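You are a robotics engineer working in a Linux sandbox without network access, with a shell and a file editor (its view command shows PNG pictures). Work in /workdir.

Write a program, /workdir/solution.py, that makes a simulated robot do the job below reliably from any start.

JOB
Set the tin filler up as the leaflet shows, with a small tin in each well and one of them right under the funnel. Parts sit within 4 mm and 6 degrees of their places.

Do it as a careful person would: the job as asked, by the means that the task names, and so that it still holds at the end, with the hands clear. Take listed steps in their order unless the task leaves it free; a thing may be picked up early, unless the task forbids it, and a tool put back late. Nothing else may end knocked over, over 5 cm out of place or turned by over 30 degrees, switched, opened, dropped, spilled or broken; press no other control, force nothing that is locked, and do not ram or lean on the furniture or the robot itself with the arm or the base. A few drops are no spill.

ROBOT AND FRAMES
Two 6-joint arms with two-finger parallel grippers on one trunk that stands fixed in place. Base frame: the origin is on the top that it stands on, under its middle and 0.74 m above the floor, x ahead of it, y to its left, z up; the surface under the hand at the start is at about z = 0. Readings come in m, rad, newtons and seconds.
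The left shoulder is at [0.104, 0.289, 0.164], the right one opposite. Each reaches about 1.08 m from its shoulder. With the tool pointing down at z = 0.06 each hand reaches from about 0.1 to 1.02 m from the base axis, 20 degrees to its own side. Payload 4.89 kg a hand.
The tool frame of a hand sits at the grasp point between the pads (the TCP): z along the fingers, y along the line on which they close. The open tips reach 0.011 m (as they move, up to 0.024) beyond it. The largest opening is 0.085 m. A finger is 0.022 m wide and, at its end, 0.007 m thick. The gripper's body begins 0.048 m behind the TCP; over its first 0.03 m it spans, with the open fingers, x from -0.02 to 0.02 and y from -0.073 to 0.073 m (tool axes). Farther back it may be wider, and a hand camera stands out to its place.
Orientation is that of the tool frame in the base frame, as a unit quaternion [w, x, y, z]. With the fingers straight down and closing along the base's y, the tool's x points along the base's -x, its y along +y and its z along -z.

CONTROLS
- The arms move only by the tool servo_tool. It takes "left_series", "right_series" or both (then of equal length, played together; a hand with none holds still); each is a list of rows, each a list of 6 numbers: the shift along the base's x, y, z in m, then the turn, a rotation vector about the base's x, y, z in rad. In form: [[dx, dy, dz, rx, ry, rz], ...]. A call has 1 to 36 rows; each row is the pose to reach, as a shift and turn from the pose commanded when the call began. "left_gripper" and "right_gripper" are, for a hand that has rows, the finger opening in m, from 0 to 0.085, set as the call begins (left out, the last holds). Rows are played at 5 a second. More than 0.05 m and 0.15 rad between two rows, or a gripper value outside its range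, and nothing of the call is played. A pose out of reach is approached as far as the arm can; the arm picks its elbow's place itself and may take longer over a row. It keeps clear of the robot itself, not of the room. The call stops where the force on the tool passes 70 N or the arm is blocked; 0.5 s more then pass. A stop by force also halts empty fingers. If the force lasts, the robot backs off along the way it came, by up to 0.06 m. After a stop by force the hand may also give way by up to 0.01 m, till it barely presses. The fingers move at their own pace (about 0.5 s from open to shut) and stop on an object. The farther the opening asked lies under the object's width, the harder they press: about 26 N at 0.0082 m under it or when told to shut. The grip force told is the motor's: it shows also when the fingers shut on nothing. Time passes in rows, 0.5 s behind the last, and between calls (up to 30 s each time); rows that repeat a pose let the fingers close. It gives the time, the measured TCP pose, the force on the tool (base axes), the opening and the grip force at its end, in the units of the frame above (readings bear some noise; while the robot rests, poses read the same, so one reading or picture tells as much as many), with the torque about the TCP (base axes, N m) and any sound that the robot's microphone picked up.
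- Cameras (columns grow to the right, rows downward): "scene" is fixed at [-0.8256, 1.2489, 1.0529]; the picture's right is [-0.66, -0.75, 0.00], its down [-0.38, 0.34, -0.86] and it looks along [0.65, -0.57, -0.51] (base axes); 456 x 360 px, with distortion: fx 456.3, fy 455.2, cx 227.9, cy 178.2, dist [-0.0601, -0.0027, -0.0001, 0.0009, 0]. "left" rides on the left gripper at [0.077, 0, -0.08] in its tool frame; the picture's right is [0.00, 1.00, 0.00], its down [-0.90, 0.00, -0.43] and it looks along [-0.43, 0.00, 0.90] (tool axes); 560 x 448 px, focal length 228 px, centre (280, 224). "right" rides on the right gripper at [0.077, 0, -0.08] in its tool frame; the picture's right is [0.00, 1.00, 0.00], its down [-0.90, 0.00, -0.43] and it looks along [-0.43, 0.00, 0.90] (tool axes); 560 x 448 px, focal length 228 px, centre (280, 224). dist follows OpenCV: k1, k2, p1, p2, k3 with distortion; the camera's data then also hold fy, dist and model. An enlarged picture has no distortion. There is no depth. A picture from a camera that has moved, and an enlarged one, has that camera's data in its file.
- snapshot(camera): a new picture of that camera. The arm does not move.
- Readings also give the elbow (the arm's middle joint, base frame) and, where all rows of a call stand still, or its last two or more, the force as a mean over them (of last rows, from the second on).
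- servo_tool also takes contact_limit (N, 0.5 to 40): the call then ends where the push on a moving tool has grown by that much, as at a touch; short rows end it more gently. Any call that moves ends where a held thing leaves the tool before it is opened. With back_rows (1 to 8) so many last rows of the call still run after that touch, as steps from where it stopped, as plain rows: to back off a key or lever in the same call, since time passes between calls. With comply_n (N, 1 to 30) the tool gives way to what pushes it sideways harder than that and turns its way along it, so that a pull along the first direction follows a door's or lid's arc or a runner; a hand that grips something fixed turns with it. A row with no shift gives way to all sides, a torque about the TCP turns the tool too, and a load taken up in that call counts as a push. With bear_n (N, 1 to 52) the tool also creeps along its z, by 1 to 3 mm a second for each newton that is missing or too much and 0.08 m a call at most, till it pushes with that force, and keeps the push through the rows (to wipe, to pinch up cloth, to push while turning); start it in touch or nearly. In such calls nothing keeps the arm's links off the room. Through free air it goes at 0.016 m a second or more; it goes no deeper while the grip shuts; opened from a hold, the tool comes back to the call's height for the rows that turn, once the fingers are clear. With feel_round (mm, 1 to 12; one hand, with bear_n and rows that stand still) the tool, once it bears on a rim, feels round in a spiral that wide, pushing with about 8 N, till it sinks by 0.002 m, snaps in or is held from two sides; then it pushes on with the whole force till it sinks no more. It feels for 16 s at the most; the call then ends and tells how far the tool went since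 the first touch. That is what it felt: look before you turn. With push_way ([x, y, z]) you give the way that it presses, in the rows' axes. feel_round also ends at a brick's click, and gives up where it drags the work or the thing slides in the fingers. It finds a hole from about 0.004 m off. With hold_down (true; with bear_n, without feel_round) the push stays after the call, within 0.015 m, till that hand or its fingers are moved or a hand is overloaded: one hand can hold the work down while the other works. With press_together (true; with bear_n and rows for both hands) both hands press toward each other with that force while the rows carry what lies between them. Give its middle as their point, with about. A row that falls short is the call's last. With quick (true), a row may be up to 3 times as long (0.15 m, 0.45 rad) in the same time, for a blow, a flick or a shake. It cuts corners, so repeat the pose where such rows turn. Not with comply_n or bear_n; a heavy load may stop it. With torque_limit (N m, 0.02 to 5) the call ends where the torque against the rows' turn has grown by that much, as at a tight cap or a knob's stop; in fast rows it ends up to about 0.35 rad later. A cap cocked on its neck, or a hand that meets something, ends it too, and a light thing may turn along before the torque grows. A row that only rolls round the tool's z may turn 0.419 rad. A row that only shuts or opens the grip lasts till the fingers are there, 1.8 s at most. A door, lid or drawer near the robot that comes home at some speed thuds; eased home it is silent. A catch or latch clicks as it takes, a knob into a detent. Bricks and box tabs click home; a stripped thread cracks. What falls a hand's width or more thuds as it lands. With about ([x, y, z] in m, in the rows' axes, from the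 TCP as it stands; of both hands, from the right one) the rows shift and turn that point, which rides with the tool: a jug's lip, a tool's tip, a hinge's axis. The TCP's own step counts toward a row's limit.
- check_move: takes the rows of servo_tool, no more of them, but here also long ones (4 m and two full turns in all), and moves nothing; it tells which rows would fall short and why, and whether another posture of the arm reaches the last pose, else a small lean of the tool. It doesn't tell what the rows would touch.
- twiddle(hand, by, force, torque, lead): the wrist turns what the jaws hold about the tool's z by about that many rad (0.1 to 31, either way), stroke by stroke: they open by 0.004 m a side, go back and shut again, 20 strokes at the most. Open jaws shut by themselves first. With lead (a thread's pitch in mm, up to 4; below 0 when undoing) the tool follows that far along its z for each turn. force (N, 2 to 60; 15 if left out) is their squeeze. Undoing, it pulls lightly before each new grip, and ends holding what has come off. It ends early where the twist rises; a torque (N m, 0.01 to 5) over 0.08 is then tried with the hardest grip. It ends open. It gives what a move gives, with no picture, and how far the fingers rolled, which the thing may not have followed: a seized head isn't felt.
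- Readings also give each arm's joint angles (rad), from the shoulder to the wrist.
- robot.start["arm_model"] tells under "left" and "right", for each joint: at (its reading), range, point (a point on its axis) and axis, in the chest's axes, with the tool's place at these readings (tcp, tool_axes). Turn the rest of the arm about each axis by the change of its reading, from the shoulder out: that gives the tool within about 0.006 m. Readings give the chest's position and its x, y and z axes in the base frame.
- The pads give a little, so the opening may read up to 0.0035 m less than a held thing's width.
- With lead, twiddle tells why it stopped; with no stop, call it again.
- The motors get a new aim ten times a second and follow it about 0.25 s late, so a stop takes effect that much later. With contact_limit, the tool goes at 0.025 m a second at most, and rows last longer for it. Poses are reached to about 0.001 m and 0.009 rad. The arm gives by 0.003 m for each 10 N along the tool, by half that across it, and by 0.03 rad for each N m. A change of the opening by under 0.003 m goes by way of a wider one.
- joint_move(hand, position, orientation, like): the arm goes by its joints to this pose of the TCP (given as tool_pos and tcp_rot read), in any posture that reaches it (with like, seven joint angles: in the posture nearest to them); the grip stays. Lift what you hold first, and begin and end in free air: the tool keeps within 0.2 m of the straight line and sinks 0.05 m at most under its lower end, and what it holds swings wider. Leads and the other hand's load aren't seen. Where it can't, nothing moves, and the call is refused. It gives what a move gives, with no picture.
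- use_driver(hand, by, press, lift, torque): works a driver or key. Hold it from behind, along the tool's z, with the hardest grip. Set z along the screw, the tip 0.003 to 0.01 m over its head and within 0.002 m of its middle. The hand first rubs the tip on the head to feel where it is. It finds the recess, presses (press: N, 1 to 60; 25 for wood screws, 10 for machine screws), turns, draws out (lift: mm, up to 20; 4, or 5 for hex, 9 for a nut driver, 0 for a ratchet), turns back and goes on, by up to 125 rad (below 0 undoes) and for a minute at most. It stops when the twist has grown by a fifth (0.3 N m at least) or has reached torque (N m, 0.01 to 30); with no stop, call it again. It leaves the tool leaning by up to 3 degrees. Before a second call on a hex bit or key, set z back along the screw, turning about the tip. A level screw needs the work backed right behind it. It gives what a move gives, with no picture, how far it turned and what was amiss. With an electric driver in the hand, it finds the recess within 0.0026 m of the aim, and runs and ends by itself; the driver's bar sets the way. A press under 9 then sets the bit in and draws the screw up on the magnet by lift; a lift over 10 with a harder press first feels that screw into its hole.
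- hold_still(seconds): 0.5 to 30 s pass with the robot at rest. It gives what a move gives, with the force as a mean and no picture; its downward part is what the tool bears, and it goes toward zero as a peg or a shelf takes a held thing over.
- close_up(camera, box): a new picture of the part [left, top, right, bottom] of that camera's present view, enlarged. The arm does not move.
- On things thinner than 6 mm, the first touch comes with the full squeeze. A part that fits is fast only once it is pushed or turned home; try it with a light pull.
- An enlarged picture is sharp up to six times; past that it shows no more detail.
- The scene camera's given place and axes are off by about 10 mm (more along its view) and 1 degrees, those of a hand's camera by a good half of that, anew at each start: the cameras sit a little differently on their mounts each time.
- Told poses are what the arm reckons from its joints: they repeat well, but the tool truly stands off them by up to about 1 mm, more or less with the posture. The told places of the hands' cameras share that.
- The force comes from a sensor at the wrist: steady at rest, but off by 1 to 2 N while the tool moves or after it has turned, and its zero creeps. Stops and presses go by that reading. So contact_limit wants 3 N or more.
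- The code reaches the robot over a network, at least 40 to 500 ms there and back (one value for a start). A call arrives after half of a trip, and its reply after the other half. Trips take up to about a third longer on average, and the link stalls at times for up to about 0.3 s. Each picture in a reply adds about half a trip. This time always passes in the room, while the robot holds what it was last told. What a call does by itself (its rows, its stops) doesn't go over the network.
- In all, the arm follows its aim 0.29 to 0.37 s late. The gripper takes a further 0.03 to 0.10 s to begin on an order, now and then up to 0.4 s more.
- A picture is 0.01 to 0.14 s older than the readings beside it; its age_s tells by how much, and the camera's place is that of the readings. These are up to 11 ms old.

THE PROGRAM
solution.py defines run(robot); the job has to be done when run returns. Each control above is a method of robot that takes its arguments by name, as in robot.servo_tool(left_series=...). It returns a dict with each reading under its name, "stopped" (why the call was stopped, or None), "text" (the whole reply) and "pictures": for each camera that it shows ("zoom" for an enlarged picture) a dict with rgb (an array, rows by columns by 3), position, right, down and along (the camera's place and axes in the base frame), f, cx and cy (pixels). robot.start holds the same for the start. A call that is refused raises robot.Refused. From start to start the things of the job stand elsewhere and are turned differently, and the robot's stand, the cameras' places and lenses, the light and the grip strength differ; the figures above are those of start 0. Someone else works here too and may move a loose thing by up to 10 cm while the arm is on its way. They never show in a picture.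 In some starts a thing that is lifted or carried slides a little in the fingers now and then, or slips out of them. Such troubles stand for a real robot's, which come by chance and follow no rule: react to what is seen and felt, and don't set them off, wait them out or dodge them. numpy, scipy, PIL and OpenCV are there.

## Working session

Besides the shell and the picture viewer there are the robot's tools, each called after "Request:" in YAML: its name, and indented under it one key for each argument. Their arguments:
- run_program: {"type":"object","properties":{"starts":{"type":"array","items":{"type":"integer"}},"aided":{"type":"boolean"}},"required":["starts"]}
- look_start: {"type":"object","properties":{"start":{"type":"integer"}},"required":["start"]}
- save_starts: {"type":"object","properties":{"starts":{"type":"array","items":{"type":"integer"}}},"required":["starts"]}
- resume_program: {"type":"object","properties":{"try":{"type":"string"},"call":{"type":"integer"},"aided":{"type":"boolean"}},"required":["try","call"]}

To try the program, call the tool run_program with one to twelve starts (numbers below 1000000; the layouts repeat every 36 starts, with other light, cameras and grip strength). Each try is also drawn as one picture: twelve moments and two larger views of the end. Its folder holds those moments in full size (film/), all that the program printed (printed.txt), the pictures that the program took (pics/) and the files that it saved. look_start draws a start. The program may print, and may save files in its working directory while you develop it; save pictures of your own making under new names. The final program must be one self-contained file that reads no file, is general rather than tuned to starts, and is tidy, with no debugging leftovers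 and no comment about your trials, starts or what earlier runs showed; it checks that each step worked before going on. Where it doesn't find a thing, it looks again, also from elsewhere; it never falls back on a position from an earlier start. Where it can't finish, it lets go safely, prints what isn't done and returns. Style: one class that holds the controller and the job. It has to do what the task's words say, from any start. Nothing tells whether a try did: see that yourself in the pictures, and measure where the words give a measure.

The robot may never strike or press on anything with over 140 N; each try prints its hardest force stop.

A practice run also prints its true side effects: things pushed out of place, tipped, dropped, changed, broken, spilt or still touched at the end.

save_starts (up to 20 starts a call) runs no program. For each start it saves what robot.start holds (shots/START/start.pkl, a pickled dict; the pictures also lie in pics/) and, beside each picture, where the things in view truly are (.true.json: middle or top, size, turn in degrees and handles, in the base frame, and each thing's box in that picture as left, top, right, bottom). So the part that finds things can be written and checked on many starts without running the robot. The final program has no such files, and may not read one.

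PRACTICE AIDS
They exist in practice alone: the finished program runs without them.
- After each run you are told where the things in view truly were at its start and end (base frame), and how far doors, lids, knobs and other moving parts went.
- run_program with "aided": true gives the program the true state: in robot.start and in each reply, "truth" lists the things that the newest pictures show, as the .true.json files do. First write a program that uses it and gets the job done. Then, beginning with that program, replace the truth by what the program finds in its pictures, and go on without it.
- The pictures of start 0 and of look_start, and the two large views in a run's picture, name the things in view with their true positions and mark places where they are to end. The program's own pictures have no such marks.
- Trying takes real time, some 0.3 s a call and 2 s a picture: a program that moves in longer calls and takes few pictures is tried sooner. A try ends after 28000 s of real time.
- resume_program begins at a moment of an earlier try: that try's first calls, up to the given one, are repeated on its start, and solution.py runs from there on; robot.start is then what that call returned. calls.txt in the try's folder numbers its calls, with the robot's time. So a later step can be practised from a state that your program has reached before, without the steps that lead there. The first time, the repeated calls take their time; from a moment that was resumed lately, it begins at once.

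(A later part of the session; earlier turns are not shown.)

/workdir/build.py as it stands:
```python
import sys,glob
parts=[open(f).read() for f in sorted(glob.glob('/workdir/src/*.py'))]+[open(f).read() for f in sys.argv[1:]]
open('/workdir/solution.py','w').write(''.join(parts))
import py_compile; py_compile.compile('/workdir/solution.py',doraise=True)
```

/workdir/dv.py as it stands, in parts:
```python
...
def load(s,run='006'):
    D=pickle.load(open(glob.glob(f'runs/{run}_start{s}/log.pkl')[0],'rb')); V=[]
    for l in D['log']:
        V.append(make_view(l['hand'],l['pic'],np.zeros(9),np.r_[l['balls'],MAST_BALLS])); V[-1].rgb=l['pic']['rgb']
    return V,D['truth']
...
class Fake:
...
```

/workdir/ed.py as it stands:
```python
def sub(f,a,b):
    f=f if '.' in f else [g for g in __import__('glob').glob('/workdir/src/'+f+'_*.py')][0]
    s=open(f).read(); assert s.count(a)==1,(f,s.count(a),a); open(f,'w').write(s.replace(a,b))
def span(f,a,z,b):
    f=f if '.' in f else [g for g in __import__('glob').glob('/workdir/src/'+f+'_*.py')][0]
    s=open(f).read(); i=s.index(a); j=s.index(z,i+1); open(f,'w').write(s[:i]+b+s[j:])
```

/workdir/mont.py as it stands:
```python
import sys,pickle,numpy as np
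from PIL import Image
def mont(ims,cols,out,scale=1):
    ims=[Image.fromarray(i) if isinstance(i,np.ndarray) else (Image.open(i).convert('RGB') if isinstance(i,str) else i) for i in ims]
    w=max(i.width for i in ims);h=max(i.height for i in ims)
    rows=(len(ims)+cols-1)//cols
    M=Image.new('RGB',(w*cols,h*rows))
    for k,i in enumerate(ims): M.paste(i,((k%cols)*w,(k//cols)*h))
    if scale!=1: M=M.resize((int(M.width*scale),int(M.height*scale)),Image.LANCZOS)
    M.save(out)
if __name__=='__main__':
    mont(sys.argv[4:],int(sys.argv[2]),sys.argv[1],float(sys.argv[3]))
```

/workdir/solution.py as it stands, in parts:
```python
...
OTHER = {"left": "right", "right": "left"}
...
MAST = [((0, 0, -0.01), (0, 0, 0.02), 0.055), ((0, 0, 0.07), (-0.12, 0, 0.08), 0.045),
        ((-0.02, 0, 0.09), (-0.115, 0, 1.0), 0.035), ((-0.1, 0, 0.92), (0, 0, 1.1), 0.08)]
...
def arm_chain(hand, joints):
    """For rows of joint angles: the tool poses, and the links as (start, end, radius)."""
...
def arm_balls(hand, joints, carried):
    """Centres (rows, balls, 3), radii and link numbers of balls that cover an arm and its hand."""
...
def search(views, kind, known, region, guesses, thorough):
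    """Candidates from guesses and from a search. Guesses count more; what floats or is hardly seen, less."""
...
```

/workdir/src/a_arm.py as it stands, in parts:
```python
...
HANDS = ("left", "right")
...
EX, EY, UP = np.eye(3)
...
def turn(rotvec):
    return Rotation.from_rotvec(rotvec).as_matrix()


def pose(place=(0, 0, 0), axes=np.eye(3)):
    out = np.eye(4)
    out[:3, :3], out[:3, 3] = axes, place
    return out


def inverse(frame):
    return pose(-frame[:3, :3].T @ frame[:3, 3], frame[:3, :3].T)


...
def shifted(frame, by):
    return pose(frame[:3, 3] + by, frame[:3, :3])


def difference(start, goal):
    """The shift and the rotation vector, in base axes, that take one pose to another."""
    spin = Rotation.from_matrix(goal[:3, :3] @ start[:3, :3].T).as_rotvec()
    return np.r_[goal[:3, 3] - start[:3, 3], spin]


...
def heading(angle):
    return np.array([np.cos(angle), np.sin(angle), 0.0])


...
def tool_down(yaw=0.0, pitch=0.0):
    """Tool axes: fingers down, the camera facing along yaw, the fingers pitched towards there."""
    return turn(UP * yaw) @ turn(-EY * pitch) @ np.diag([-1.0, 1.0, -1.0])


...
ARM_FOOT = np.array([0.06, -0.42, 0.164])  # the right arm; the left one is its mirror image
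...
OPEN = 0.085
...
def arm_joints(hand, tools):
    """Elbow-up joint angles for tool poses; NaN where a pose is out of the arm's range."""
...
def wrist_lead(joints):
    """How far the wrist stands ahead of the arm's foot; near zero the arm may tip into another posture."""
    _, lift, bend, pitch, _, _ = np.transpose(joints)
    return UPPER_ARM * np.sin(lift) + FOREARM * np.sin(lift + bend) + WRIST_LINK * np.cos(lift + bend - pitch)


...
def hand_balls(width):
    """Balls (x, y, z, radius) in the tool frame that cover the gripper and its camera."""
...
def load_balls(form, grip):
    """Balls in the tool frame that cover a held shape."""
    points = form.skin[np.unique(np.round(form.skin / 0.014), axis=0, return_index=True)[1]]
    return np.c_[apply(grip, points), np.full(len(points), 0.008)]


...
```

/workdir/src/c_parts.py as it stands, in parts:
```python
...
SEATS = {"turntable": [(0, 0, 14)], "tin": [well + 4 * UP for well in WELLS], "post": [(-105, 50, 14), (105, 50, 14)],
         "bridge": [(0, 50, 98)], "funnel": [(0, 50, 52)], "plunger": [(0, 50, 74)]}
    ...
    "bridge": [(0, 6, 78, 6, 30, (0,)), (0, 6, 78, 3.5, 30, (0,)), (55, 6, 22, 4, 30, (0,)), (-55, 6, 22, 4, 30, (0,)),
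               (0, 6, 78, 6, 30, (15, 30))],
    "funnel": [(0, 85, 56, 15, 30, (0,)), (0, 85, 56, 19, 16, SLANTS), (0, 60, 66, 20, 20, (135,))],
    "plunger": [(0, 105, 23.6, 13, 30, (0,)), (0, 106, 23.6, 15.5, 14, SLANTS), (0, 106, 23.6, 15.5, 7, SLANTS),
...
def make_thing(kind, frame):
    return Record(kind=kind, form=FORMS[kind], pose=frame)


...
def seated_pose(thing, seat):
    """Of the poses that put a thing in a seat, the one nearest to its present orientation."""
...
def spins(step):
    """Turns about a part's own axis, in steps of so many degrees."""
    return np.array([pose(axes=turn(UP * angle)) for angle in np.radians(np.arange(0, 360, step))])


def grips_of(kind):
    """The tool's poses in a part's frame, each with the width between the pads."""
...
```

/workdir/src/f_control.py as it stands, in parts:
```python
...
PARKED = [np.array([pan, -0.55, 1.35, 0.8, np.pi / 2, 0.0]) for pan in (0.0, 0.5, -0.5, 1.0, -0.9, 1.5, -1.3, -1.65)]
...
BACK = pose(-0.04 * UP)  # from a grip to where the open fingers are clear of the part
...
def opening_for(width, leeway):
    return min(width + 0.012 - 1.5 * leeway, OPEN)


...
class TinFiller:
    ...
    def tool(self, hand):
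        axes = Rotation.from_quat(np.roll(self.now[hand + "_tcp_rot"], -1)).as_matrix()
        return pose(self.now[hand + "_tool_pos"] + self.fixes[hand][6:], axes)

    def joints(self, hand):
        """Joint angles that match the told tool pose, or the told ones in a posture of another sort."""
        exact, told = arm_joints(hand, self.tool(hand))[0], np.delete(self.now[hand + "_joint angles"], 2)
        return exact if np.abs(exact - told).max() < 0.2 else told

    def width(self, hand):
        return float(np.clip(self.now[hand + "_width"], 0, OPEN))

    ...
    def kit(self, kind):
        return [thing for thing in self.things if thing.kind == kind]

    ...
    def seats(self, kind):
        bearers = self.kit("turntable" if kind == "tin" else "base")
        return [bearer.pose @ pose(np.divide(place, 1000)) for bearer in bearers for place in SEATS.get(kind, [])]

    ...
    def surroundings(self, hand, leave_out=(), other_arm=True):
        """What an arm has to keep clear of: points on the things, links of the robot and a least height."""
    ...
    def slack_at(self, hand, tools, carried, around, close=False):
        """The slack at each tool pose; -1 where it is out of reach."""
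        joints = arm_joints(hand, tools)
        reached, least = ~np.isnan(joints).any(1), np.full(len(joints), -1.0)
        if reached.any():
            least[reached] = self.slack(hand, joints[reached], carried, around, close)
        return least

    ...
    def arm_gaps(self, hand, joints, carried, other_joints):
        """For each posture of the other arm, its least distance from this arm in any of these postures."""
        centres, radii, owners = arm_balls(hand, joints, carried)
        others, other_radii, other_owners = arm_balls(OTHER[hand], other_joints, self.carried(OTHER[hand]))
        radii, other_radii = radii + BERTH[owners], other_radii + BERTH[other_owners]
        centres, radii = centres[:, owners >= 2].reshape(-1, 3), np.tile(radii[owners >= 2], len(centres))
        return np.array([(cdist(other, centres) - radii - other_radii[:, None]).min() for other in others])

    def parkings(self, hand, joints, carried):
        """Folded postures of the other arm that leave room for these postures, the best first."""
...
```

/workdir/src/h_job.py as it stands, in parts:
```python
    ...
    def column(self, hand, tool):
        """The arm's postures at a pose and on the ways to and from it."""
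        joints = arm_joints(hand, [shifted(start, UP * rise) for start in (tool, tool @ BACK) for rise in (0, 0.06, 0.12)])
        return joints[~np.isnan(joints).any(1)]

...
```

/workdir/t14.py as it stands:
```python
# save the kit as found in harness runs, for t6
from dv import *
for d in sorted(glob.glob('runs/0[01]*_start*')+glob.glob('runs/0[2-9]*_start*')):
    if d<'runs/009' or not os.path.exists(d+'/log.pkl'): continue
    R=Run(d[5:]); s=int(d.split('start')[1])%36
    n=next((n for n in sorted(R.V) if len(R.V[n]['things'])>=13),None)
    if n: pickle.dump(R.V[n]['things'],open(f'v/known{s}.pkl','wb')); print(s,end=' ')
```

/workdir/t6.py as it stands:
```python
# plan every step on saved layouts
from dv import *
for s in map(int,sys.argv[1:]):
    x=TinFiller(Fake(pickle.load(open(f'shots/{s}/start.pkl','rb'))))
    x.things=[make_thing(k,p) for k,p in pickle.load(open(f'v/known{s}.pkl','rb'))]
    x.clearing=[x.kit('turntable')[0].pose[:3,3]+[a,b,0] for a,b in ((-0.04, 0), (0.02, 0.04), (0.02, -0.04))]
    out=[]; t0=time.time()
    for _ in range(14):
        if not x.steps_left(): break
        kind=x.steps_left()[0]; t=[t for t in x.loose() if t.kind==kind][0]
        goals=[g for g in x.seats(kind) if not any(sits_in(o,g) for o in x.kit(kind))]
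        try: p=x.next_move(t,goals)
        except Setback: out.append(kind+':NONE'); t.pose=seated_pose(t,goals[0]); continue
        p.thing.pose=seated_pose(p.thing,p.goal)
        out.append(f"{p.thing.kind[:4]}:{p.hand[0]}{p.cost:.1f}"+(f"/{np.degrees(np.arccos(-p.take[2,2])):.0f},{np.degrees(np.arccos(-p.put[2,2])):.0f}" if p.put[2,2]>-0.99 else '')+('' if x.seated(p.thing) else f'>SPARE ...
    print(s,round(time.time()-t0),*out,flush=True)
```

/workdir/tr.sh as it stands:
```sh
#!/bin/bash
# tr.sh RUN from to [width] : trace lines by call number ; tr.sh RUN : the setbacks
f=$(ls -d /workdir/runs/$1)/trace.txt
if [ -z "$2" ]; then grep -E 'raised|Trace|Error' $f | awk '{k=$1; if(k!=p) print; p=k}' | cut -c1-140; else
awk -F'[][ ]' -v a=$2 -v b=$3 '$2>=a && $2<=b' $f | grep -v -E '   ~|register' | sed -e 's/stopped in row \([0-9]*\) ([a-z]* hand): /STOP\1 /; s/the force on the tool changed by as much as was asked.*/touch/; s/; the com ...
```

View /workdir/runs/017_start69/film.png

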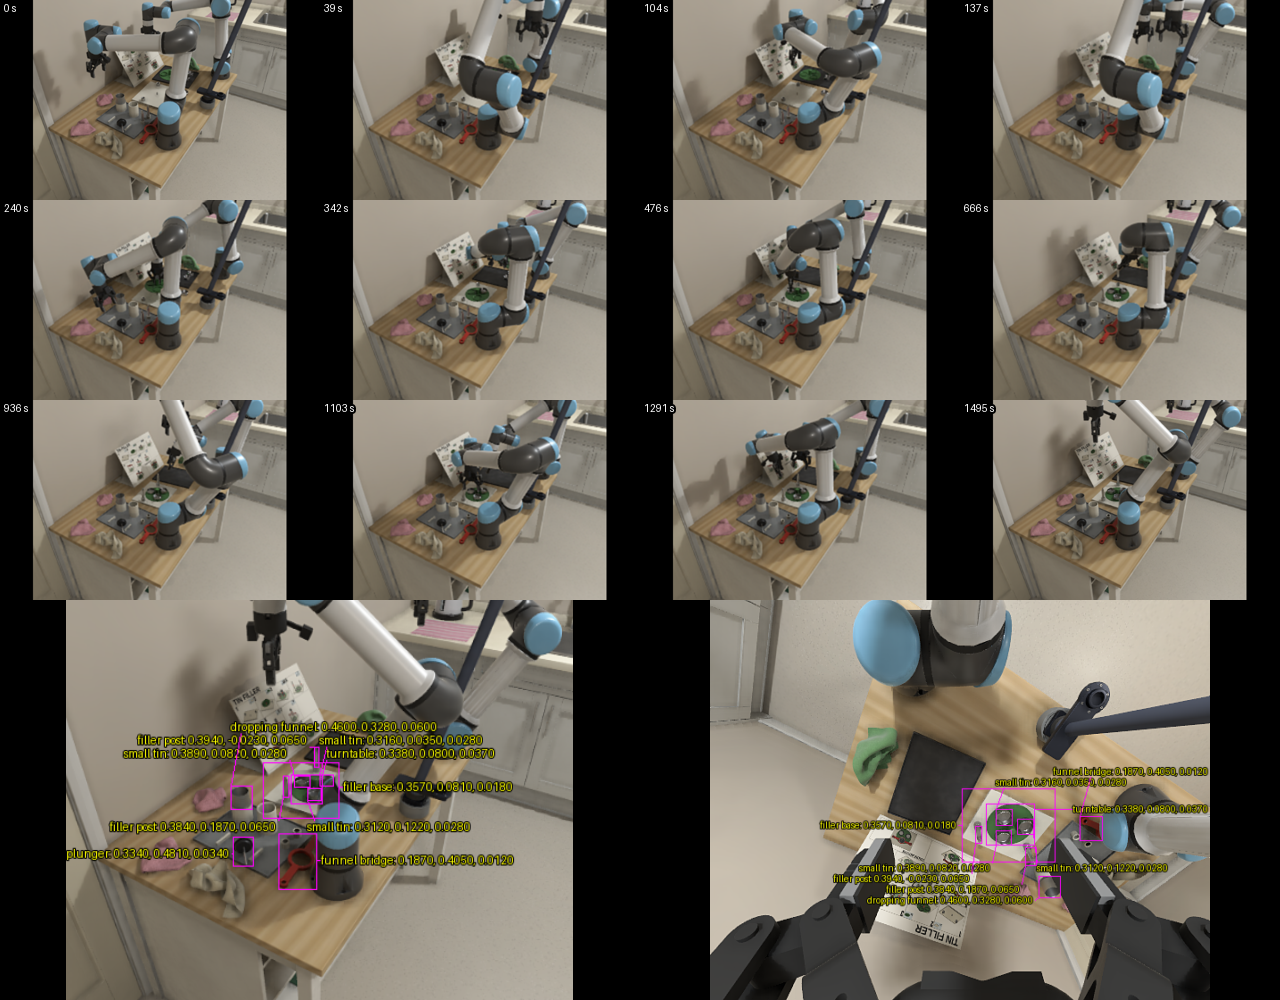

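```bash
cd /workdir && python3 t14.py; echo; grep -h 'plan bridge' runs/01*/trace.txt | grep -v none | awk '{print $9,$10,$11}' | sort | uniq -c | sort -k4 | tr '\n' ';'; cat > t21.py <<'E'
from dv import *
s=int(sys.argv[1]); kind=sys.argv[2]
x=TinFiller(Fake(pickle.load(open(f'shots/{s}/start.pkl','rb'))))
x.things=[make_thing(k,p) for k,p in pickle.load(open(f'v/known{s}.pkl','rb'))]
for k in SEATS:
    if k==kind: break
    for t,g in zip(x.kit(k),x.seats(k)): t.pose=seated_pose(t,g)
t=x.kit(kind)[0]; print(t.pose.round(3).tolist())
for grip,w in grips_of(kind):
  for take in t.pose@spins(180)@grip:
    for h in HANDS:
        ar=x.surroundings(h,[t],other_arm=False); q=arm_joints(h,take)[0]
        if np.isnan(q).any(): print(h[0],take[:3,3]*1000,take[:3,2]*10,'unreach'); continue
        sl=[x.slack_at(h,[shifted(take@pose(b*BACK[:3,3]),UP*r)],hand_balls(opening_for(w,0.004)),ar,True)[0]*1000 for b,r in ((0,0),(.5,0),(1,0),(1,.05),(1,.12))]
        loaded=np.r_[hand_balls(OPEN), load_balls(t.form, inverse(grip))]
        print(h[0],w,take[:3,3]*1000,take[:3,2]*10,'q',q,'lead %.0f'%(wrist_lead(q)*1000),np.array(sl),len(x.parkings(h,x.column(h,take),loaded)),x.arm_gaps(h,x.column(h,take),loaded,PARKED).max().round(3))
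E
python3 t21.py 33 bridge
```

```text
0 10 15 26 7 8 0 1 10 2 3 4 11 13 14 4 5 9 11 16 17 18 19 21 20 22 23 24 25 27 28 29 30 31 32 33 
      1 left 1.26 0.022;      1 left 1.33 0.022;      1 left 1.43 0.022;      1 left 1.44 0.022;      1 left 1.48 0.022;      1 left 1.55 0.022;      1 left 1.63 0.022;      1 left 2.12 0.022;      1 left 2.25 0.022;      1 left 2.42 0.022;      1 left 2.5 0.022;      1 left 3.08 0.022;      2 left 1.28 0.022;      1 left 0.42 0.078;      1 left 0.93 0.078;      1 left 1.09 0.078;      1 left 1.17 0.078;      1 left 1.33 0.078;      1 left 1.37 0.078;      1 left 1.42 0.078;      1 left 1.49 0.078;      1 left 1.5 0.078;      1 left 1.6 0.078;      1 left 1.65 0.078;      1 left 3.17 0.078;      1 left 3.29 0.078;      1 left 6.18 0.078;      1 right 1.58 0.078;      1 right 1.62 0.078;      1 right 1.75 0.078;      2 left 1.31 0.078;      1 'plunger'] left 0.47;      1 'plunger'] left 0.5;      1 'plunger'] left 0.55;      1 'plunger'] left 0.97;      1 'plunger'] right 1.28;      1 'plunger'] left 1.73;[[0.079, 0.988, -0.133, 0.187], [-0.997, 0.081, 0.01, 0.406], [0.02, 0.131, 0.991, 0.007], [0.0, 0.0, 0.0, 1.0]]
l [184.7652 406.1953  21.1623] [ 1.3261 -0.0966 -9.9112] unreach
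r 0.078 [184.7652 406.1953  21.1623] [ 1.3261 -0.0966 -9.9112] q [1.298  0.9927 0.9375 1.9569 1.7015 2.7869] lead 823 [-66.7717 -65.6395 -64.3207 -59.2378 -55.0497] 0 -0.031
l [184.7652 406.1953  21.1623] [ 1.3261 -0.0966 -9.9112] unreach
r 0.078 [184.7652 406.1953  21.1623] [ 1.3261 -0.0966 -9.9112] q [ 1.298   0.9927  0.9375  1.9569  1.7015 -0.3546] lead 823 [-66.7717 -65.6395 -64.3207 -59.2378 -55.0497] 0 -0.031
l [184.4337 406.2195  23.6401] [ 1.3261 -0.0966 -9.9112] unreach
r 0.078 [184.4337 406.2195  23.6401] [ 1.3261 -0.0966 -9.9112] q [1.2984 0.9902 0.9358 1.9525 1.7015 2.7873] lead 823 [-66.6434 -65.483  -64.1474 -59.0947 -55.0737] 0 -0.031
l [184.4337 406.2195  23.6401] [ 1.3261 -0.0966 -9.9112] unreach
r 0.078 [184.4337 406.2195  23.6401] [ 1.3261 -0.0966 -9.9112] q [ 1.2984  0.9902  0.9358  1.9525  1.7015 -0.3542] lead 823 [-66.6434 -65.483  -64.1474 -59.0947 -55.0737] 0 -0.031
l [187.4493 351.4966  34.5449] [ 1.3261 -0.0966 -9.9112] unreach
r 0.022 [187.4493 351.4966  34.5449] [ 1.3261 -0.0966 -9.9112] q [1.2755 0.8434 1.1906 2.0636 1.7008 2.7643] lead 768 [-41.2513 -37.8205 -34.2742 -24.8642 -15.2444] 0 -0.002
l [178.7978 461.1333  32.3184] [ 1.3261 -0.0966 -9.9112] unreach
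r 0.022 [178.7978 461.1333  32.3184] [ 1.3261 -0.0966 -9.9112] q [ 1.3214  1.1651  0.5644  1.753   1.7021 -0.331 ] lead 878 [  -83.7717   -84.8154   -85.8171   -85.7005 -1000.    ] 0 -0.027
l [178.7978 461.1333  32.3184] [ 1.3261 -0.0966 -9.9112] unreach
r 0.022 [178.7978 461.1333  32.3184] [ 1.3261 -0.0966 -9.9112] q [1.3214 1.1651 0.5644 1.753  1.7021 2.8106] lead 878 [  -83.7717   -84.8154   -85.8171   -85.7005 -1000.    ] 0 -0.027
l [187.4493 351.4966  34.5449] [ 1.3261 -0.0966 -9.9112] unreach
r 0.022 [187.4493 351.4966  34.5449] [ 1.3261 -0.0966 -9.9112] q [ 1.2755  0.8434  1.1906  2.0636  1.7008 -0.3773] lead 768 [-41.2513 -37.8205 -34.2742 -24.8642 -15.2444] 0 -0.002
l [184.2343 408.9557  23.4599] [ 1.4845 -2.673  -9.5211] unreach
r 0.078 [184.2343 408.9557  23.4599] [ 1.4845 -2.673  -9.5211] q [1.3225 1.2249 0.4262 1.4214 1.7819 2.8551] lead 888 [  -84.1849   -85.8652 -1000.     -1000.     -1000.    ] 0 -0.034
l [184.6664 403.4808  23.571 ] [ 1.0774  2.4863 -9.6259] unreach
r 0.078 [184.6664 403.4808  23.571 ] [ 1.0774  2.4863 -9.6259] q [ 1.2673  0.8801  1.2416  2.3946  1.5993 -0.4048] lead 758 [-45.3783 -40.019  -33.9691 -22.7636 -12.6573] 0 -0.026
l [184.6664 403.4808  23.571 ] [ 1.0774  2.4863 -9.6259] unreach
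r 0.078 [184.6664 403.4808  23.571 ] [ 1.0774  2.4863 -9.6259] q [1.2673 0.8801 1.2416 2.3946 1.5993 2.7368] lead 758 [-45.3783 -40.019  -33.9691 -22.7636 -12.6573] 0 -0.026
l [184.2343 408.9557  23.4599] [ 1.4845 -2.673  -9.5211] unreach
r 0.078 [184.2343 408.9557  23.4599] [ 1.4845 -2.673  -9.5211] q [ 1.3225  1.2249  0.4262  1.4214  1.7819 -0.2865] lead 888 [  -84.1849   -85.8652 -1000.     -1000.     -1000.    ] 0 -0.034
l [183.7594 412.8579  24.6364] [ 1.5417 -5.0672 -8.4821] unreach
r [183.7594 412.8579  24.6364] [ 1.5417 -5.0672 -8.4821] unreach
l [184.8053 399.6031  24.9056] [ 0.7552  4.8998 -8.6846] unreach
r 0.078 [184.8053 399.6031  24.9056] [ 0.7552  4.8998 -8.6846] q [ 1.2299  0.841   1.459   2.8111  1.478  -0.432 ] lead 696 [-31.3845 -24.1541 -15.8734  -0.9508   3.2846] 0 -0.018
l [184.8053 399.6031  24.9056] [ 0.7552  4.8998 -8.6846] unreach
r 0.078 [184.8053 399.6031  24.9056] [ 0.7552  4.8998 -8.6846] q [1.2299 0.841  1.459  2.8111 1.478  2.7096] lead 696 [-31.3845 -24.1541 -15.8734  -0.9508   3.2846] 0 -0.018
l [183.7594 412.8579  24.6364] [ 1.5417 -5.0672 -8.4821] unreach
r [183.7594 412.8579  24.6364] [ 1.5417 -5.0672 -8.4821] unreach
```

```bash
cd /workdir && python3 - <<'E'
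from ed import *
sub('f','''        return np.array([(cdist(other, centres) - radii - other_radii[:, None]).min() for other in others])
''','''        return np.array([(cdist(other, centres) - radii - other_radii[:, None])[other_owners >= 2].min() for other in others])
''')
sub('c','''               (0, 6, 78, 6, 30, (15, 30))],
''','''               (0, 6, 78, 6, 30, (15, 30)), *((x, 6, 22, 5, 30, (0, 15, 30, 45)) for x in (62, -62, 76, -76))],
''')
E
python3 build.py dev_tail.py; python3 t21.py 33 bridge | grep -v unreach | awk 'NR>14' | cut -c1-200 | sed 's/\.\([0-9]\)[0-9]*/.\1/g' | grep -v -- '-1000' ; python3 t6.py 33
```

```text
r 0.0 [184.8 399.6  24.9] [ 0.7  4.8 -8.6] q [1.2 0.8  1.4  2.8 1.4  2.7] lead 696 [-31.3 -24.1 -15.8  -0.9   3.2] 2 0.0
r 0.0 [188.1 344.5  33.6] [ 1.3 -0.0 -9.9] q [1.2 0.8 1.2 2.0 1.7 2.7] lead 761 [-38.0 -34.3  -30.5 -20.6 -10.2] 2 0.0
r 0.0 [187.4 350.2  35.5] [ 1.4 -2.6  -9.5] q [1.3 0.9 0.8 1.6 1.7 2.8 ] lead 829 [-67.4 -68.9 -70.7 -68.2 -69.0] 1 0.0
r 0.0 [178.5 462.4   33.3] [ 1.0  2.4 -9.6] q [ 1.2  1.0  0.9  2.2  1.6 -0.3] lead 817 [-67.3 -64.3 -60.5 -54.0 -47.0] 0 0.0
r 0.0 [188.3 338.8  35.8] [ 1.0  2.4 -9.6] q [1.2 0.7 1.4 2.4 1.5 2.7] lead 693 [-14.3  -6.3    2.0  17.9  37.2] 3 0.0
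r 0.0 [179.0  455.7   33.6] [ 0.7  4.8 -8.6] q [ 1.2  0.9  1.2  2.6  1.4 -0.4] lead 752 [-50.6  -44.9 -38.1 -27.4 -11.5] 0 0.0
r 0.0 [188.8 332.1  36.1] [ 0.7  4.8 -8.6] q [1.1 0.7 1.6 2.9 1.4 2.6 ] lead 629 [-2.3  7.2 17.9 38.0 50.    ] 3 0.0
r 0.0 [179.8 448.2  32.2] [ 0.3  6.9 -7.1] q [ 1.2  0.9  1.4  3.1  1.3 -0.4] lead 695 [-39.7 -34.2 -27.7 -16.5  -0.8] 1 0.0
l 0.0 [189.6 324.6  34.7] [ 0.3  6.9 -7.1] q [ 0.6 -0.0  2.6  2.0  2.1 -0.6] lead 258 [ 7.2 18.2 24.6 24.6 24.6] 8 0.4
r 0.0 [189.6 324.6  34.7] [ 0.3  6.9 -7.1] q [1.1 0.7 1.8  3.3 1.3 2.6] lead 573 [ 1.3  9.3 18.3 37.4 50.    ] 3 0.0
r 0.0 [188.1 344.5  33.6] [ 1.3 -0.0 -9.9] q [ 1.2  0.8  1.2  2.0  1.7 -0.3] lead 761 [-38.0 -34.3  -30.5 -20.6 -10.2] 2 0.0
r 0.0 [188.3 338.8  35.8] [ 1.0  2.4 -9.6] q [ 1.2  0.7  1.4  2.4  1.5 -0.4] lead 693 [-14.3  -6.3    2.0  17.9  37.2] 3 0.0
r 0.0 [178.5 462.4   33.3] [ 1.0  2.4 -9.6] q [1.2 1.0 0.9 2.2 1.6 2.7] lead 817 [-67.3 -64.3 -60.5 -54.0 -47.0] 0 0.0
r 0.0 [187.4 350.2  35.5] [ 1.4 -2.6  -9.5] q [ 1.3  0.9  0.8  1.6  1.7 -0.3] lead 829 [-67.4 -68.9 -70.7 -68.2 -69.0] 1 0.0
r 0.0 [188.8 332.1  36.1] [ 0.7  4.8 -8.6] q [ 1.1  0.7  1.6  2.9  1.4 -0.4] lead 629 [-2.3  7.2 17.9 38.0 50.    ] 3 0.0
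r 0.0 [179.0  455.7   33.6] [ 0.7  4.8 -8.6] q [1.2 0.9 1.2 2.6 1.4 2.7] lead 752 [-50.6  -44.9 -38.1 -27.4 -11.5] 0 0.0
l 0.0 [189.6 324.6  34.7] [ 0.3  6.9 -7.1] q [ 0.6 -0.0  2.6  2.0  2.1  2.5] lead 258 [ 7.2 18.2 31.5 41.9 41.9] 8 0.4
r 0.0 [189.6 324.6  34.7] [ 0.3  6.9 -7.1] q [ 1.1  0.7  1.8   3.3  1.3 -0.4] lead 573 [ 1.3  9.3 18.3 37.4 50.    ] 3 0.0
r 0.0 [179.8 448.2  32.2] [ 0.3  6.9 -7.1] q [1.2 0.9 1.4 3.1 1.3 2.7] lead 695 [-39.7 -34.2 -27.7 -16.5  -0.8] 1 0.0
r 0.0 [189.2 330.5  33.9] [ 1.3 -0.0 -9.9] q [1.2  0.7 1.2 2.1 1.7 2.7] lead 747 [-31.2 -27.0  -22.7 -11.8  -0.0] 3 0.0
r 0.0 [188.5 336.2  35.8] [ 1.4 -2.6  -9.5] q [1.2 0.9 0.9 1.6  1.7  2.8] lead 815 [-61.3 -62.4 -63.8 -59.9 -58.9] 1 0.0
r 0.0 [177.4 476.3  33.0] [ 1.0  2.4 -9.6] q [ 1.3   1.0  0.8  2.2  1.6 -0.3] lead 830 [-72.1 -69.7 -66.7 -61.4 -56.1] 0 0.0
r 0.0 [189.4  324.8  36.0] [ 1.0  2.4 -9.6] q [1.2 0.7 1.5 2.5 1.5 2.6] lead 679 [-7.7  0.6  9.5 24.0 46.8] 3 0.0
r 0.0 [177.9 469.7  33.3] [ 0.7  4.8 -8.6] q [ 1.2   0.9  1.1  2.6  1.4 -0.3] lead 766 [-55.4 -50.3 -44.0  -34.0 -20.0] 0 0.0
l 0.0 [189.9 318.2  36.4] [ 0.7  4.8 -8.6] q [ 0.5 -0.3  2.7  2.2  2.0 -0.8] lead 208 [ 5.7 20.7  33.4 35.3  35.3 ] 8 0.4
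r 0.0 [189.9 318.2  36.4] [ 0.7  4.8 -8.6] q [1.1 0.6 1.7 2.9 1.4 2.6] lead 615 [ 3.4 13.4 24.4 45.5  50.    ] 3 0.0
r 0.0 [178.7 462.1  31.9] [ 0.3  6.9 -7.1] q [ 1.2  0.9  1.3  3.0  1.3 -0.3] lead 709 [-43.8 -38.8 -32.7 -22.4  -7.7 ] 1 0.0
l 0.0 [190.7 310.6  35.0] [ 0.3  6.9 -7.1] q [ 0.7 -0.0  2.6  2.0  2.1 -0.5] lead 272 [ 5.8 17.6 27.5 27.5 27.5] 8 0.3
r 0.0 [190.7 310.6  35.0] [ 0.3  6.9 -7.1] q [1.1 0.7 1.8 3.3  1.2 2.6] lead 559 [ 5.8 14.4 23.6 43.6  50.    ] 3 0.0
r 0.0 [189.2 330.5  33.9] [ 1.3 -0.0 -9.9] q [ 1.2   0.7  1.2  2.1  1.7 -0.3] lead 747 [-31.2 -27.0  -22.7 -11.8  -0.0] 3 0.0
r 0.0 [189.4  324.8  36.0] [ 1.0  2.4 -9.6] q [ 1.2  0.7  1.5  2.5  1.5 -0.4] lead 679 [-7.7  0.6  9.5 26.3  46.8] 3 0.0
r 0.0 [177.4 476.3  33.0] [ 1.0  2.4 -9.6] q [1.3  1.0 0.8 2.2 1.6 2.7] lead 830 [-72.1 -69.7 -66.7 -61.4 -56.1] 0 0.0
r 0.0 [188.5 336.2  35.8] [ 1.4 -2.6  -9.5] q [ 1.2  0.9  0.9  1.6   1.7  -0.3] lead 815 [-61.3 -62.4 -63.8 -59.9 -58.9] 1 0.0
l 0.0 [189.9 318.2  36.4] [ 0.7  4.8 -8.6] q [ 0.5 -0.3  2.7  2.2  2.0  2.2] lead 208 [ 5.7 20.7  42.7 38.9 48.4] 8 0.4
r 0.0 [189.9 318.2  36.4] [ 0.7  4.8 -8.6] q [ 1.1  0.6  1.7  2.9  1.4 -0.4] lead 615 [ 3.4 13.4 24.4 45.5  50.    ] 3 0.0
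r 0.0 [177.9 469.7  33.3] [ 0.7  4.8 -8.6] q [1.2  0.9 1.1 2.6 1.4 2.7] lead 766 [-55.4 -50.3 -44.0  -34.0 -20.0] 0 0.0
l 0.0 [190.7 310.6  35.0] [ 0.3  6.9 -7.1] q [ 0.7 -0.0  2.6  2.0  2.1  2.5] lead 272 [ 5.8 17.6 31.3 43.8 43.8] 8 0.3
r 0.0 [190.7 310.6  35.0] [ 0.3  6.9 -7.1] q [ 1.1  0.7  1.8  3.3   1.2 -0.4] lead 559 [ 5.8 14.4 23.6 43.6  50.    ] 3 0.0
r 0.0 [178.7 462.1  31.9] [ 0.3  6.9 -7.1] q [1.2 0.9 1.3 3.0 1.3 2.7] lead 709 [-43.8 -38.8 -32.7 -22.4  -7.7 ] 1 0.0
33 26 turn:r0.6 tin:l0.1 tin:l0.8 tin:l1.2 post:l1.3/47,45 post:r1.3/45,45 brid:r6.6/44,45 funn:l0.2 plun:l1.9/30,60
```

```bash
cd /workdir && cat > t20.py <<'E'
from solution import *
np.set_printoptions(precision=0,suppress=True,linewidth=200)
def gaps(h,q,qo,w):
    c,r,o=arm_balls(h,q,hand_balls(w)); 
    for k,link in enumerate(arm_chain(OTHER[h],qo)[1][:4]+MAST):
        a,b=(np.reshape(e,3) for e in link[:2]); s=np.clip((c[0]-a)@(b-a)/((b-a)@(b-a)),0,1); d=np.linalg.norm(c[0]-a-s[:,None]*(b-a),axis=1)-r-link[2]
        i=d.argmin(); print(k,'gap',round(d[i]*1000),'owner',o[i],c[0][i]*1000,r[i])
gaps('left',[1.3,0.63,1.52,2.15,1.57,1.3],[1.5,-0.55,1.35,0.8,1.57,0],0.064);print()
gaps('left',[1.3,0.63,1.53,2.16,1.57,-1.85],[1.5,-0.55,1.35,0.8,1.57,0],0.064)
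E
python3 t20.py; ./tr.sh 017_start68 100 160 150 | grep -v -E '^\S+ \S+ (fit|refit)' | head -50
```

```text
0 gap 25 owner 9 [ 105. -327.   83.] 0.008
1 gap 28 owner 9 [ 112. -332.  132.] 0.012
2 gap 57 owner 9 [ 112. -332.  132.] 0.012
3 gap 97 owner 9 [  24. -280.  143.] 0.018
4 gap 182 owner 9 [ 105. -212.   83.] 0.008
5 gap 184 owner 9 [ 105. -212.   83.] 0.008
6 gap 48 owner 4 [-22. 137. 507.] 0.06
7 gap 302 owner 4 [-22. 137. 507.] 0.06

0 gap 26 owner 9 [ 104. -325.   79.] 0.008
1 gap 30 owner 9 [ 111. -330.  128.] 0.012
2 gap 58 owner 9 [ 111. -330.  128.] 0.012
3 gap 125 owner 9 [  65. -279.  156.] 0.017
4 gap 179 owner 9 [ 105. -210.   79.] 0.008
5 gap 182 owner 9 [ 105. -210.   79.] 0.008
6 gap 48 owner 4 [-22. 137. 507.] 0.06
7 gap 302 owner 4 [-22. 137. 507.] 0.06
[100 198s] . l 21 [-117.1 -82. 44.5] {G0.085} lag [0.6 0.3 -0.3 2.8 1. 1.6] F [-0.5 1.9 -1.9] w85.3 g0.0 
[102 206s] . r 30 [-386.4 -27.7 42.6] {G0.085} lag [-0.3 0. 0.1 2.5 0.4 1.4] F [-2.9 4.3 -0.6] w85.3 g0.1 
[103 206s] plan tin 2 0.0 [] left 2.17 0.052 take [111.3 -269.6 30. ] [-0. 0. -10.] put [380.7 -19.1 48. ] [0. 0. -10.]
[103 206s] grasp
[104 213s] . r 17 [-42.2 -57.8 365.4] {G0.085} lag [0.6 0. 0.3 3.7 -0.7 -3.6] F [-0.5 -0.1 0. ] w85.3 g0.0 
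[105 214s] . r 3 [0.1 0. 0.2] {G0.085} lag [0.1 0.2 0.3 0.7 -0. -0.7] F [0. 0. -0.1] w85.3 g0.2 
[106 219s] . l 18 [-75.9 -131.3 -52.2] {G0.085} lag [0.1 0.1 -0. 3.1 -3.5 -3.8] F [0.4 1. -0.6] w85.3 g0.1 
[108 223s] . l 15 [0.4 -0.1 -70.1] {L7, G0.064} lag [-0.3 -0.1 0.1 0.5 -2.5 1.5] F [0.2 -0.1 0.9] w64.3 g0.2 
[110 225s] . l 9 [0. -0.1 -40. ] {L7, G0.064} lag [0.1 -0.1 -20.2 0.5 -1. -0. ] F [-0.1 0.1 -0.5] w64.3 g0.1 
[110 225s] ! SHORT [[1.3, 0.63, 0.0, 1.52, 2.15, 1.57, 1.3], [1.5, -0.55, 0.0, 1.35, 0.8, 1.57, -0.0]] ["left hand out of reach, approached as far as 
[110 225s] grasp raised Setback('the left arm fell short')
[110 225s] do_step raised Setback('the left arm fell short')
[111 227s] . l 9 [0.2 0.1 40. ] {L10} lag [0.5 0.2 -0.4 0. 2. -0. ] F [0.1 0.2 -0.1] w64.3 g0.0 
[112 230s] . l 11 [-0.3 -0.1 50.3] {L18} lag [-0.8 -0. 0.5 -4. 6.5 -0. ] F [-0.2 -0.2 0.3] w64.3 g0.1 
[112 230s] review
[113 234s] . l 14 [244.2 175.1 48.3] {G0.085} lag [0.1 0.5 -0.4 1.8 -0.8 -2.5] F [-0.1 -1.2 1.5] w85.3 g0.0 
[115 240s] . l 22 [44.3 46.4 -5. ] {G0.085} lag [0.5 -0.7 0.6 -1.5 0.8 3.4] F [-0.4 0.7 -1.5] w85.3 g0.0 
[116 244s] . l 17 [33.1 31. 5. ] {G0.085} lag [-0.7 0.3 -0.2 -2. 2. 2.4] F [-0.6 1. -1.6] w85.3 g0.1 
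[118 250s] . l 18 [-116.1 67. 0. ] {G0.085} lag [0.7 0.1 0.1 -3.1 2.4 0.2] F [-0.4 0.8 -0.9] w85.3 g0.0 
[119 250s] do_step tin
[119 250s] confirm tin
[120 254s] . l 8 [-205.2 -167.2 3.5] {G0.085} lag [-0.5 0.1 0.1 0.2 -5.4 -0.8] F [0.3 0.6 -1.1] w85.3 g0.0 
[122 258s] . l 14 [152. -152. 0.1] {G0.085} lag [0.2 -0.5 -0.1 2.6 -4.2 -2.6] F [-1.1 1.2 -1.4] w85.3 g0.0 
[123 258s] plan tin 2 0.0 [] left 2.1 0.052 take [111.1 -269.4 30. ] [-0. 0. -10.] put [381. -19.1 48. ] [0. 0. -10.]
[123 258s] grasp
[124 262s] . r 3 [0.1 0.1 0.2] {G0.085} lag [-0.7 -0.2 -0.5 0.7 -0. -0.7] F [-0.9 -0.5 -0.3] w85.3 g0.1 
[125 263s] . r 3 [-0.2 0. 0. ] {G0.085} lag [-0.2 0. 0. 0.7 -0. -0.7] F [-0.9 0. 0. ] w85.3 g0.1 
[126 265s] . l 6 [-152.5 0.3 -52.2] {G0.085} lag [-0.1 0.4 -1. -4.2 -3.6 -0.9] F [0. 1.3 -2.2] w85.3 g0.0 
[128 269s] . l 15 [0.1 0.2 -70.2] {L7, G0.064} lag [0.6 -0.2 0.8 -2.5 -1.5 -1. ] F [-0.5 0.1 0.5] w64.3 g0.1 
[130 271s] . l 8 [0.4 0.2 -40. ] {L7, G0.064} lag [-0.4 0.2 -19.9 7. 2.5 9. ] F [-0.2 -0.3 0.2] w64.3 g0.0 
[130 271s] ! SHORT [[1.3, 0.63, 0.0, 1.53, 2.16, 1.57, -1.85], [1.49, -0.55, 0.0, 1.35, 0.8, 1.57, -0.01]] ["left hand out of reach, approached as far
[130 271s] grasp raised Setback('the left arm fell short')
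[130 271s] do_step raised Setback('the left arm fell short')
[131 274s] . l 9 [0.1 0.2 40. ] {L10} lag [-0. -0.3 -0.2 0. 0. 0. ] F [0. 0.4 -0.3] w64.3 g0.1 
[132 277s] . l 11 [0. 0.3 50.2] {L18} lag [0.5 0.3 -0.3 2. -0. -0. ] F [0. -0.5 -0.2] w64.3 g0.1 
[132 277s] review
[133 281s] . l 12 [321.3 251.4 48.7] {G0.085} lag [-1. -0.4 -0.3 -3.7 2.7 -1. ] F [0.9 -0.4 0.5] w85.3 g0.1 
[135 287s] . l 22 [-43.8 -41.7 -4.9] {G0.085} lag [0.8 0.2 0.9 -1.4 -0.9 -2.8] F [0.6 -1. 1.5] w85.3 g0.1 
[136 291s] . l 17 [-33.6 -35.7 4.8] {G0.085} lag [-0.6 0.4 0.1 -0.1 2.9 6.7] F [0.9 -2.5 4.1] w85.3 g0.1 
[138 296s] . l 18 [-67. 116. 0.1] {G0.085} lag [0.3 -0.4 -0.5 2.9 3.4 -3. ] F [1.2 -1.7 2.5] w85.3 g0.0 
[139 296s] do_step tin
[139 296s] confirm tin
[140 301s] . l 9 [-91.9 -256.7 8.4] {G0.085} lag [0. 0.4 0.1 -5.9 -0.7 -2.8] F [0.6 -0.7 1.7] w85.3 g0.0 
[142 305s] . l 14 [104.3 -115.3 -56.8] {G0.085} lag [-0.1 -0.4 0.1 -1.6 -0.9 1.5] F [0.2 0.3 -0.2] w85.3 g0.0 
[143 305s] plan tin 2 0.0 [] none
[143 305s] plan tin 3 0.0 [] right 0.77 0.052 take [282.6 -356.9 29.5] [-5. -5. -7.1] put [382. -282.6 29.5] [-3.5 -6.1 -7.1]
[143 305s] grasp
[144 314s] . l 20 [-267.9 564.2 417. ] {G0.085} lag [0. 0.2 0. 6.3 -0.5 -0.5] F [0.5 -1.3 1.4] w85.3 g0.1 
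[145 318s] . r 17 [364.8 -85.1 -409.6] {G0.085} lag [0.9 0.5 0.1 -1.2 2.5 8.1] F [-2.4 4.3 1.5] w85.3 g0.0 
[147 323s] . r 18 [0.2 -0.1 -90. ] {L7, G0.064} lag [-0.3 -0.3 -0.1 -0.9 1.7 1.3] F [-0.1 0.3 -0.8] w63.9 g0.0 
```

```bash
cd /workdir && cat > probe_tail.py <<'E'


import pickle,re
def run(robot):
    x=TinFiller(robot); rng=np.random.default_rng(0); h='left'; T0=x.tool(h); out=[]
    qo=x.joints('right'); w=x.width(h)
    for n in range(400):
        if len(out)>=70: break
        a=rng.uniform(-0.3,1.7); z=rng.uniform(0.02,0.15); R=turn(heading(rng.uniform(0,6.3))*rng.choice([0,0,0.3,0.6]))@tool_down(rng.uniform(-3.1,3.1))
        if n%3==0:
            p=np.array([0.3,rng.uniform(-0.2,0.1),z]); ts=[pose(p-EX*k*0.008,R) for k in range(35)]
        else:
            ts=[pose(np.r_[ARM_FOOT[:2],z]+heading(a)*(0.26-k*0.005),R) for k in range(35)]
        q=arm_joints(h,ts)
        if np.isnan(q).any() or abs(q[0,5]-x.joints(h)[5])>2.5: continue
        try: o=robot.check_move(left_series=[difference(T0,t).tolist() for t in ts])
        except robot.Refused as e: print(e); continue
        out.append((q,o['text']))
    print(out[0][1]); print(out[1][1])
    pickle.dump((out,qo,w),open('probe.pkl','wb'))
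E
python3 build.py probe_tail.py; grep -n -E '^ *10[789]\b' runs/017_start68/calls.txt | cut -c1-150
```

```text
107:107 218.7 s close_up
108:108 222.6 s servo_tool
109:109 222.6 s close_up
```

Request:
resume_program:
  try: "017_start68"
  call: 108
  aided: true

```text
start 68: the program ran to its end; ended at 229 s after 70 calls; force stops 0; side effects: none; picture: runs/018_start68/film.png
truly, at the start (base frame, m): filler base middle [0.349, -0.017, 0.018], turned -94.0 degrees; turntable middle [0.415, -0.295, 0.028], turned -65.0 degrees; small tin middle [0.155, -0.179, 0.01], turned -2.0 degrees; small tin middle [0.112, -0.27, 0.01], turned -150.0 degrees; small tin middle [0.273, -0.367, 0.015], turned -90.0 degrees; filler post middle [0.267, 0.288, 0.056], turned -93.0 degrees; filler post middle [0.264, 0.228, 0.056], turned -93.0 degrees; funnel bridge middle [0.382, 0.367, 0.023], turned -3.0 degrees; dropping funnel middle [0.465, 0.242, 0.06], turned -93.0 degrees; plunger middle [0.36, 0.248, 0.065], turned -93.0 degrees; filler leaflet middle [0.647, -0.218, 0.133], turned -91.0 degrees; pink sock middle [0.615, 0.209, 0.016], its own corners (two of the hem, then the upper outer ends) [[0.684, 0.198, 0.01], [0.577, 0.189, 0.049], [0.658, 0.207, 0.002], [0.659, 0.152, 0.009]], the middle of its top edge [0.611, 0.253, 0.001], 40% lying open; grey parts tray middle [0.378, 0.297, 0.045], turned -93.0 degrees; black parts tray middle [0.365, -0.295, 0.006], turned -90.0 degrees
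truly, at the end (base frame, m): filler base middle [0.349, -0.017, 0.018], turned -94.0 degrees; turntable middle [0.332, -0.016, 0.037], turned 26.0 degrees; small tin middle [0.305, -0.057, 0.028], turned 25.0 degrees; small tin middle [0.112, -0.27, 0.01], turned -150.0 degrees; small tin middle [0.273, -0.367, 0.015], turned -90.0 degrees; filler post middle [0.267, 0.288, 0.056], turned -93.0 degrees; filler post middle [0.264, 0.228, 0.056], turned -93.0 degrees; funnel bridge middle [0.382, 0.367, 0.023], turned -3.0 degrees; dropping funnel middle [0.465, 0.242, 0.06], turned -93.0 degrees; plunger middle [0.36, 0.248, 0.065], turned -93.0 degrees; black parts tray middle [0.365, -0.295, 0.006], turned -90.0 degrees; green face cloth middle [0.33, -0.525, 0.031], its own corners [[0.356, -0.48, 0.003], [0.256, -0.492, 0.003], [0.268, -0.575, 0.003], [0.434, -0.518, 0.005]], 18% lying open
left hand would fall short: row 15, 16, 17, 18, 19, 20, 21, 22, 23, 24, 25, 26, 27, 28, 29, 30, 31, 32, 33, 34, 35 (row 15: the arm would meet the robot's body; short by 0.006 m and 0.0 rad; no clear posture reaches the last pose from here)
left hand would fall short: row 35 (row 35: the arm would meet the robot's body; short by 0.004 m and 0.0 rad; no clear posture reaches the last pose from here; it does with the tool turned by [-0.087, 0.244, 0.0] rad about the base axes)
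```

```bash
cd /workdir && python3 build.py dev_tail.py && cat > t20.py <<'E'
from solution import *
import re
np.set_printoptions(precision=0,suppress=True,linewidth=200)
out,qo,w=pickle.load(open('runs/018_start68/probe.pkl','rb'))
rows=[]
for q,t in out:
    m=re.search(r'row (\d+): the arm would meet ([^;]*); short by ([\d.]+)',t)
    k=int(m[1])-2 if m else 34
    if k<0: continue
    c,r,o=arm_balls('left',q[k],hand_balls(w)); g=[]
    for j,link in enumerate(arm_chain('right',qo)[1][:4]+MAST):
        a,b=(np.reshape(e,3) for e in link[:2]); s=np.clip((c[0]-a)@(b-a)/((b-a)@(b-a)),0,1); d=np.linalg.norm(c[0]-a-s[:,None]*(b-a),axis=1)-r-link[2]
        i=d.argmin(); g.append((round(d[i]*1000),j,int(o[i]),round(r[i]*1000),round(c[0][i][2]*1000)))
    g.sort(); rows.append((g[0][1],g[0][2],g[0][0],(m[2][4:9] if m else 'OK'),g[:2]))
for r in sorted(rows): print(*r[3:])
E
python3 t20.py
```

```text
robot [(4, 0, 9, 18, 87), (8, 1, 9, 18, 91)]
robot [(25, 0, 9, 4, 40), (45, 1, 9, 8, 88)]
robot [(27, 0, 9, 4, 44), (49, 1, 9, 4, 44)]
robot [(33, 0, 9, 9, 77), (35, 6, 4, 60, 495)]
other [(-12, 1, 9, 18, 239), (-5, 6, 4, 60, 423)]
other [(-9, 1, 9, 18, 217), (30, 2, 9, 18, 217)]
other [(-5, 1, 9, 18, 231), (25, 2, 9, 18, 231)]
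other [(-2, 1, 9, 18, 200), (28, 2, 9, 18, 200)]
other [(-1, 1, 9, 17, 190), (23, 0, 9, 8, 95)]
other [(4, 1, 9, 18, 149), (26, 6, 4, 60, 416)]
other [(6, 1, 9, 17, 225), (20, 2, 9, 17, 225)]
other [(6, 1, 9, 18, 114), (16, 0, 9, 18, 114)]
other [(7, 1, 9, 18, 144), (11, 6, 4, 60, 443)]
other [(7, 1, 9, 18, 157), (21, 2, 9, 18, 157)]
other [(7, 1, 9, 18, 166), (22, 2, 9, 18, 166)]
other [(8, 1, 9, 17, 182), (11, 2, 9, 17, 182)]
other [(8, 1, 9, 18, 136), (30, 6, 4, 60, 479)]
other [(9, 1, 9, 12, 200), (39, 2, 9, 9, 177)]
other [(10, 1, 9, 18, 119), (12, 2, 9, 18, 119)]
other [(10, 1, 9, 18, 140), (36, 0, 9, 18, 140)]
other [(11, 1, 9, 18, 175), (20, 2, 9, 18, 175)]
other [(12, 1, 9, 12, 211), (45, 2, 9, 8, 162)]
other [(12, 1, 9, 18, 115), (21, 0, 9, 18, 115)]
other [(13, 1, 9, 17, 123), (16, 2, 9, 17, 142)]
other [(14, 1, 9, 8, 142), (21, 0, 9, 4, 92)]
other [(14, 1, 9, 12, 175), (37, 0, 9, 5, 89)]
other [(18, 1, 9, 4, 155), (51, 6, 4, 60, 473)]
other [(18, 1, 9, 8, 167), (44, 2, 9, 8, 167)]
robot [(18, 1, 9, 12, 142), (20, 0, 9, 8, 93)]
other [(20, 1, 9, 12, 161), (29, 2, 9, 12, 161)]
robot [(21, 1, 9, 12, 128), (25, 0, 9, 8, 79)]
robot [(27, 1, 9, 17, 182), (30, 0, 9, 4, 76)]
other [(16, 2, 9, 18, 173), (22, 1, 9, 9, 163)]
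other [(18, 2, 9, 18, 188), (21, 1, 9, 12, 177)]
robot [(-8, 5, 9, 5, 75), (3, 4, 9, 4, 66)]
robot [(-1, 5, 9, 4, 107), (3, 6, 9, 8, 153)]
other [(-30, 6, 4, 60, 381), (-1, 1, 9, 18, 214)]
other [(-15, 6, 4, 60, 413), (-7, 1, 9, 18, 223)]
other [(-10, 6, 4, 60, 393), (14, 1, 9, 12, 195)]
other [(-8, 6, 4, 60, 406), (10, 1, 9, 18, 121)]
robot [(-5, 6, 4, 60, 451), (14, 0, 9, 12, 96)]
robot [(-4, 6, 4, 60, 401), (14, 0, 9, 8, 62)]
robot [(2, 6, 4, 60, 460), (17, 1, 9, 12, 114)]
robot [(10, 6, 4, 60, 442), (19, 0, 9, 8, 62)]
other [(14, 6, 4, 60, 463), (18, 1, 9, 18, 133)]
OK [(53, 6, 5, 42, 445), (70, 2, 9, 17, 181)]
OK [(-26, 6, 6, 42, 309), (-4, 5, 9, 8, 99)]
robot [(-28, 6, 7, 42, 347), (52, 5, 9, 8, 141)]
robot [(-26, 6, 7, 42, 370), (78, 5, 9, 8, 162)]
robot [(-21, 6, 7, 42, 264), (2, 4, 9, 8, 54)]
robot [(-17, 6, 7, 42, 273), (-8, 5, 9, 18, 114)]
OK [(-14, 6, 7, 42, 382), (17, 5, 9, 4, 126)]
robot [(-13, 6, 7, 42, 272), (7, 5, 9, 18, 112)]
robot [(-7, 6, 7, 42, 204), (37, 5, 7, 42, 177)]
OK [(39, 6, 7, 42, 296), (47, 4, 9, 4, 27)]
OK [(58, 6, 7, 42, 382), (105, 2, 9, 18, 238)]
robot [(-28, 6, 9, 18, 248), (27, 5, 9, 4, 135)]
robot [(-25, 6, 9, 18, 229), (17, 5, 9, 4, 116)]
OK [(-23, 6, 9, 18, 218), (39, 5, 9, 4, 111)]
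robot [(-21, 6, 9, 18, 198), (-8, 5, 9, 4, 85)]
robot [(-20, 6, 9, 18, 225), (42, 5, 9, 4, 118)]
OK [(-19, 6, 9, 18, 244), (17, 5, 9, 4, 131)]
robot [(-18, 6, 9, 18, 216), (48, 5, 9, 4, 110)]
OK [(-17, 6, 9, 17, 212), (11, 5, 9, 4, 109)]
robot [(-12, 6, 9, 18, 122), (-8, 5, 9, 18, 122)]
robot [(-6, 6, 9, 8, 148), (0, 5, 9, 4, 104)]
```

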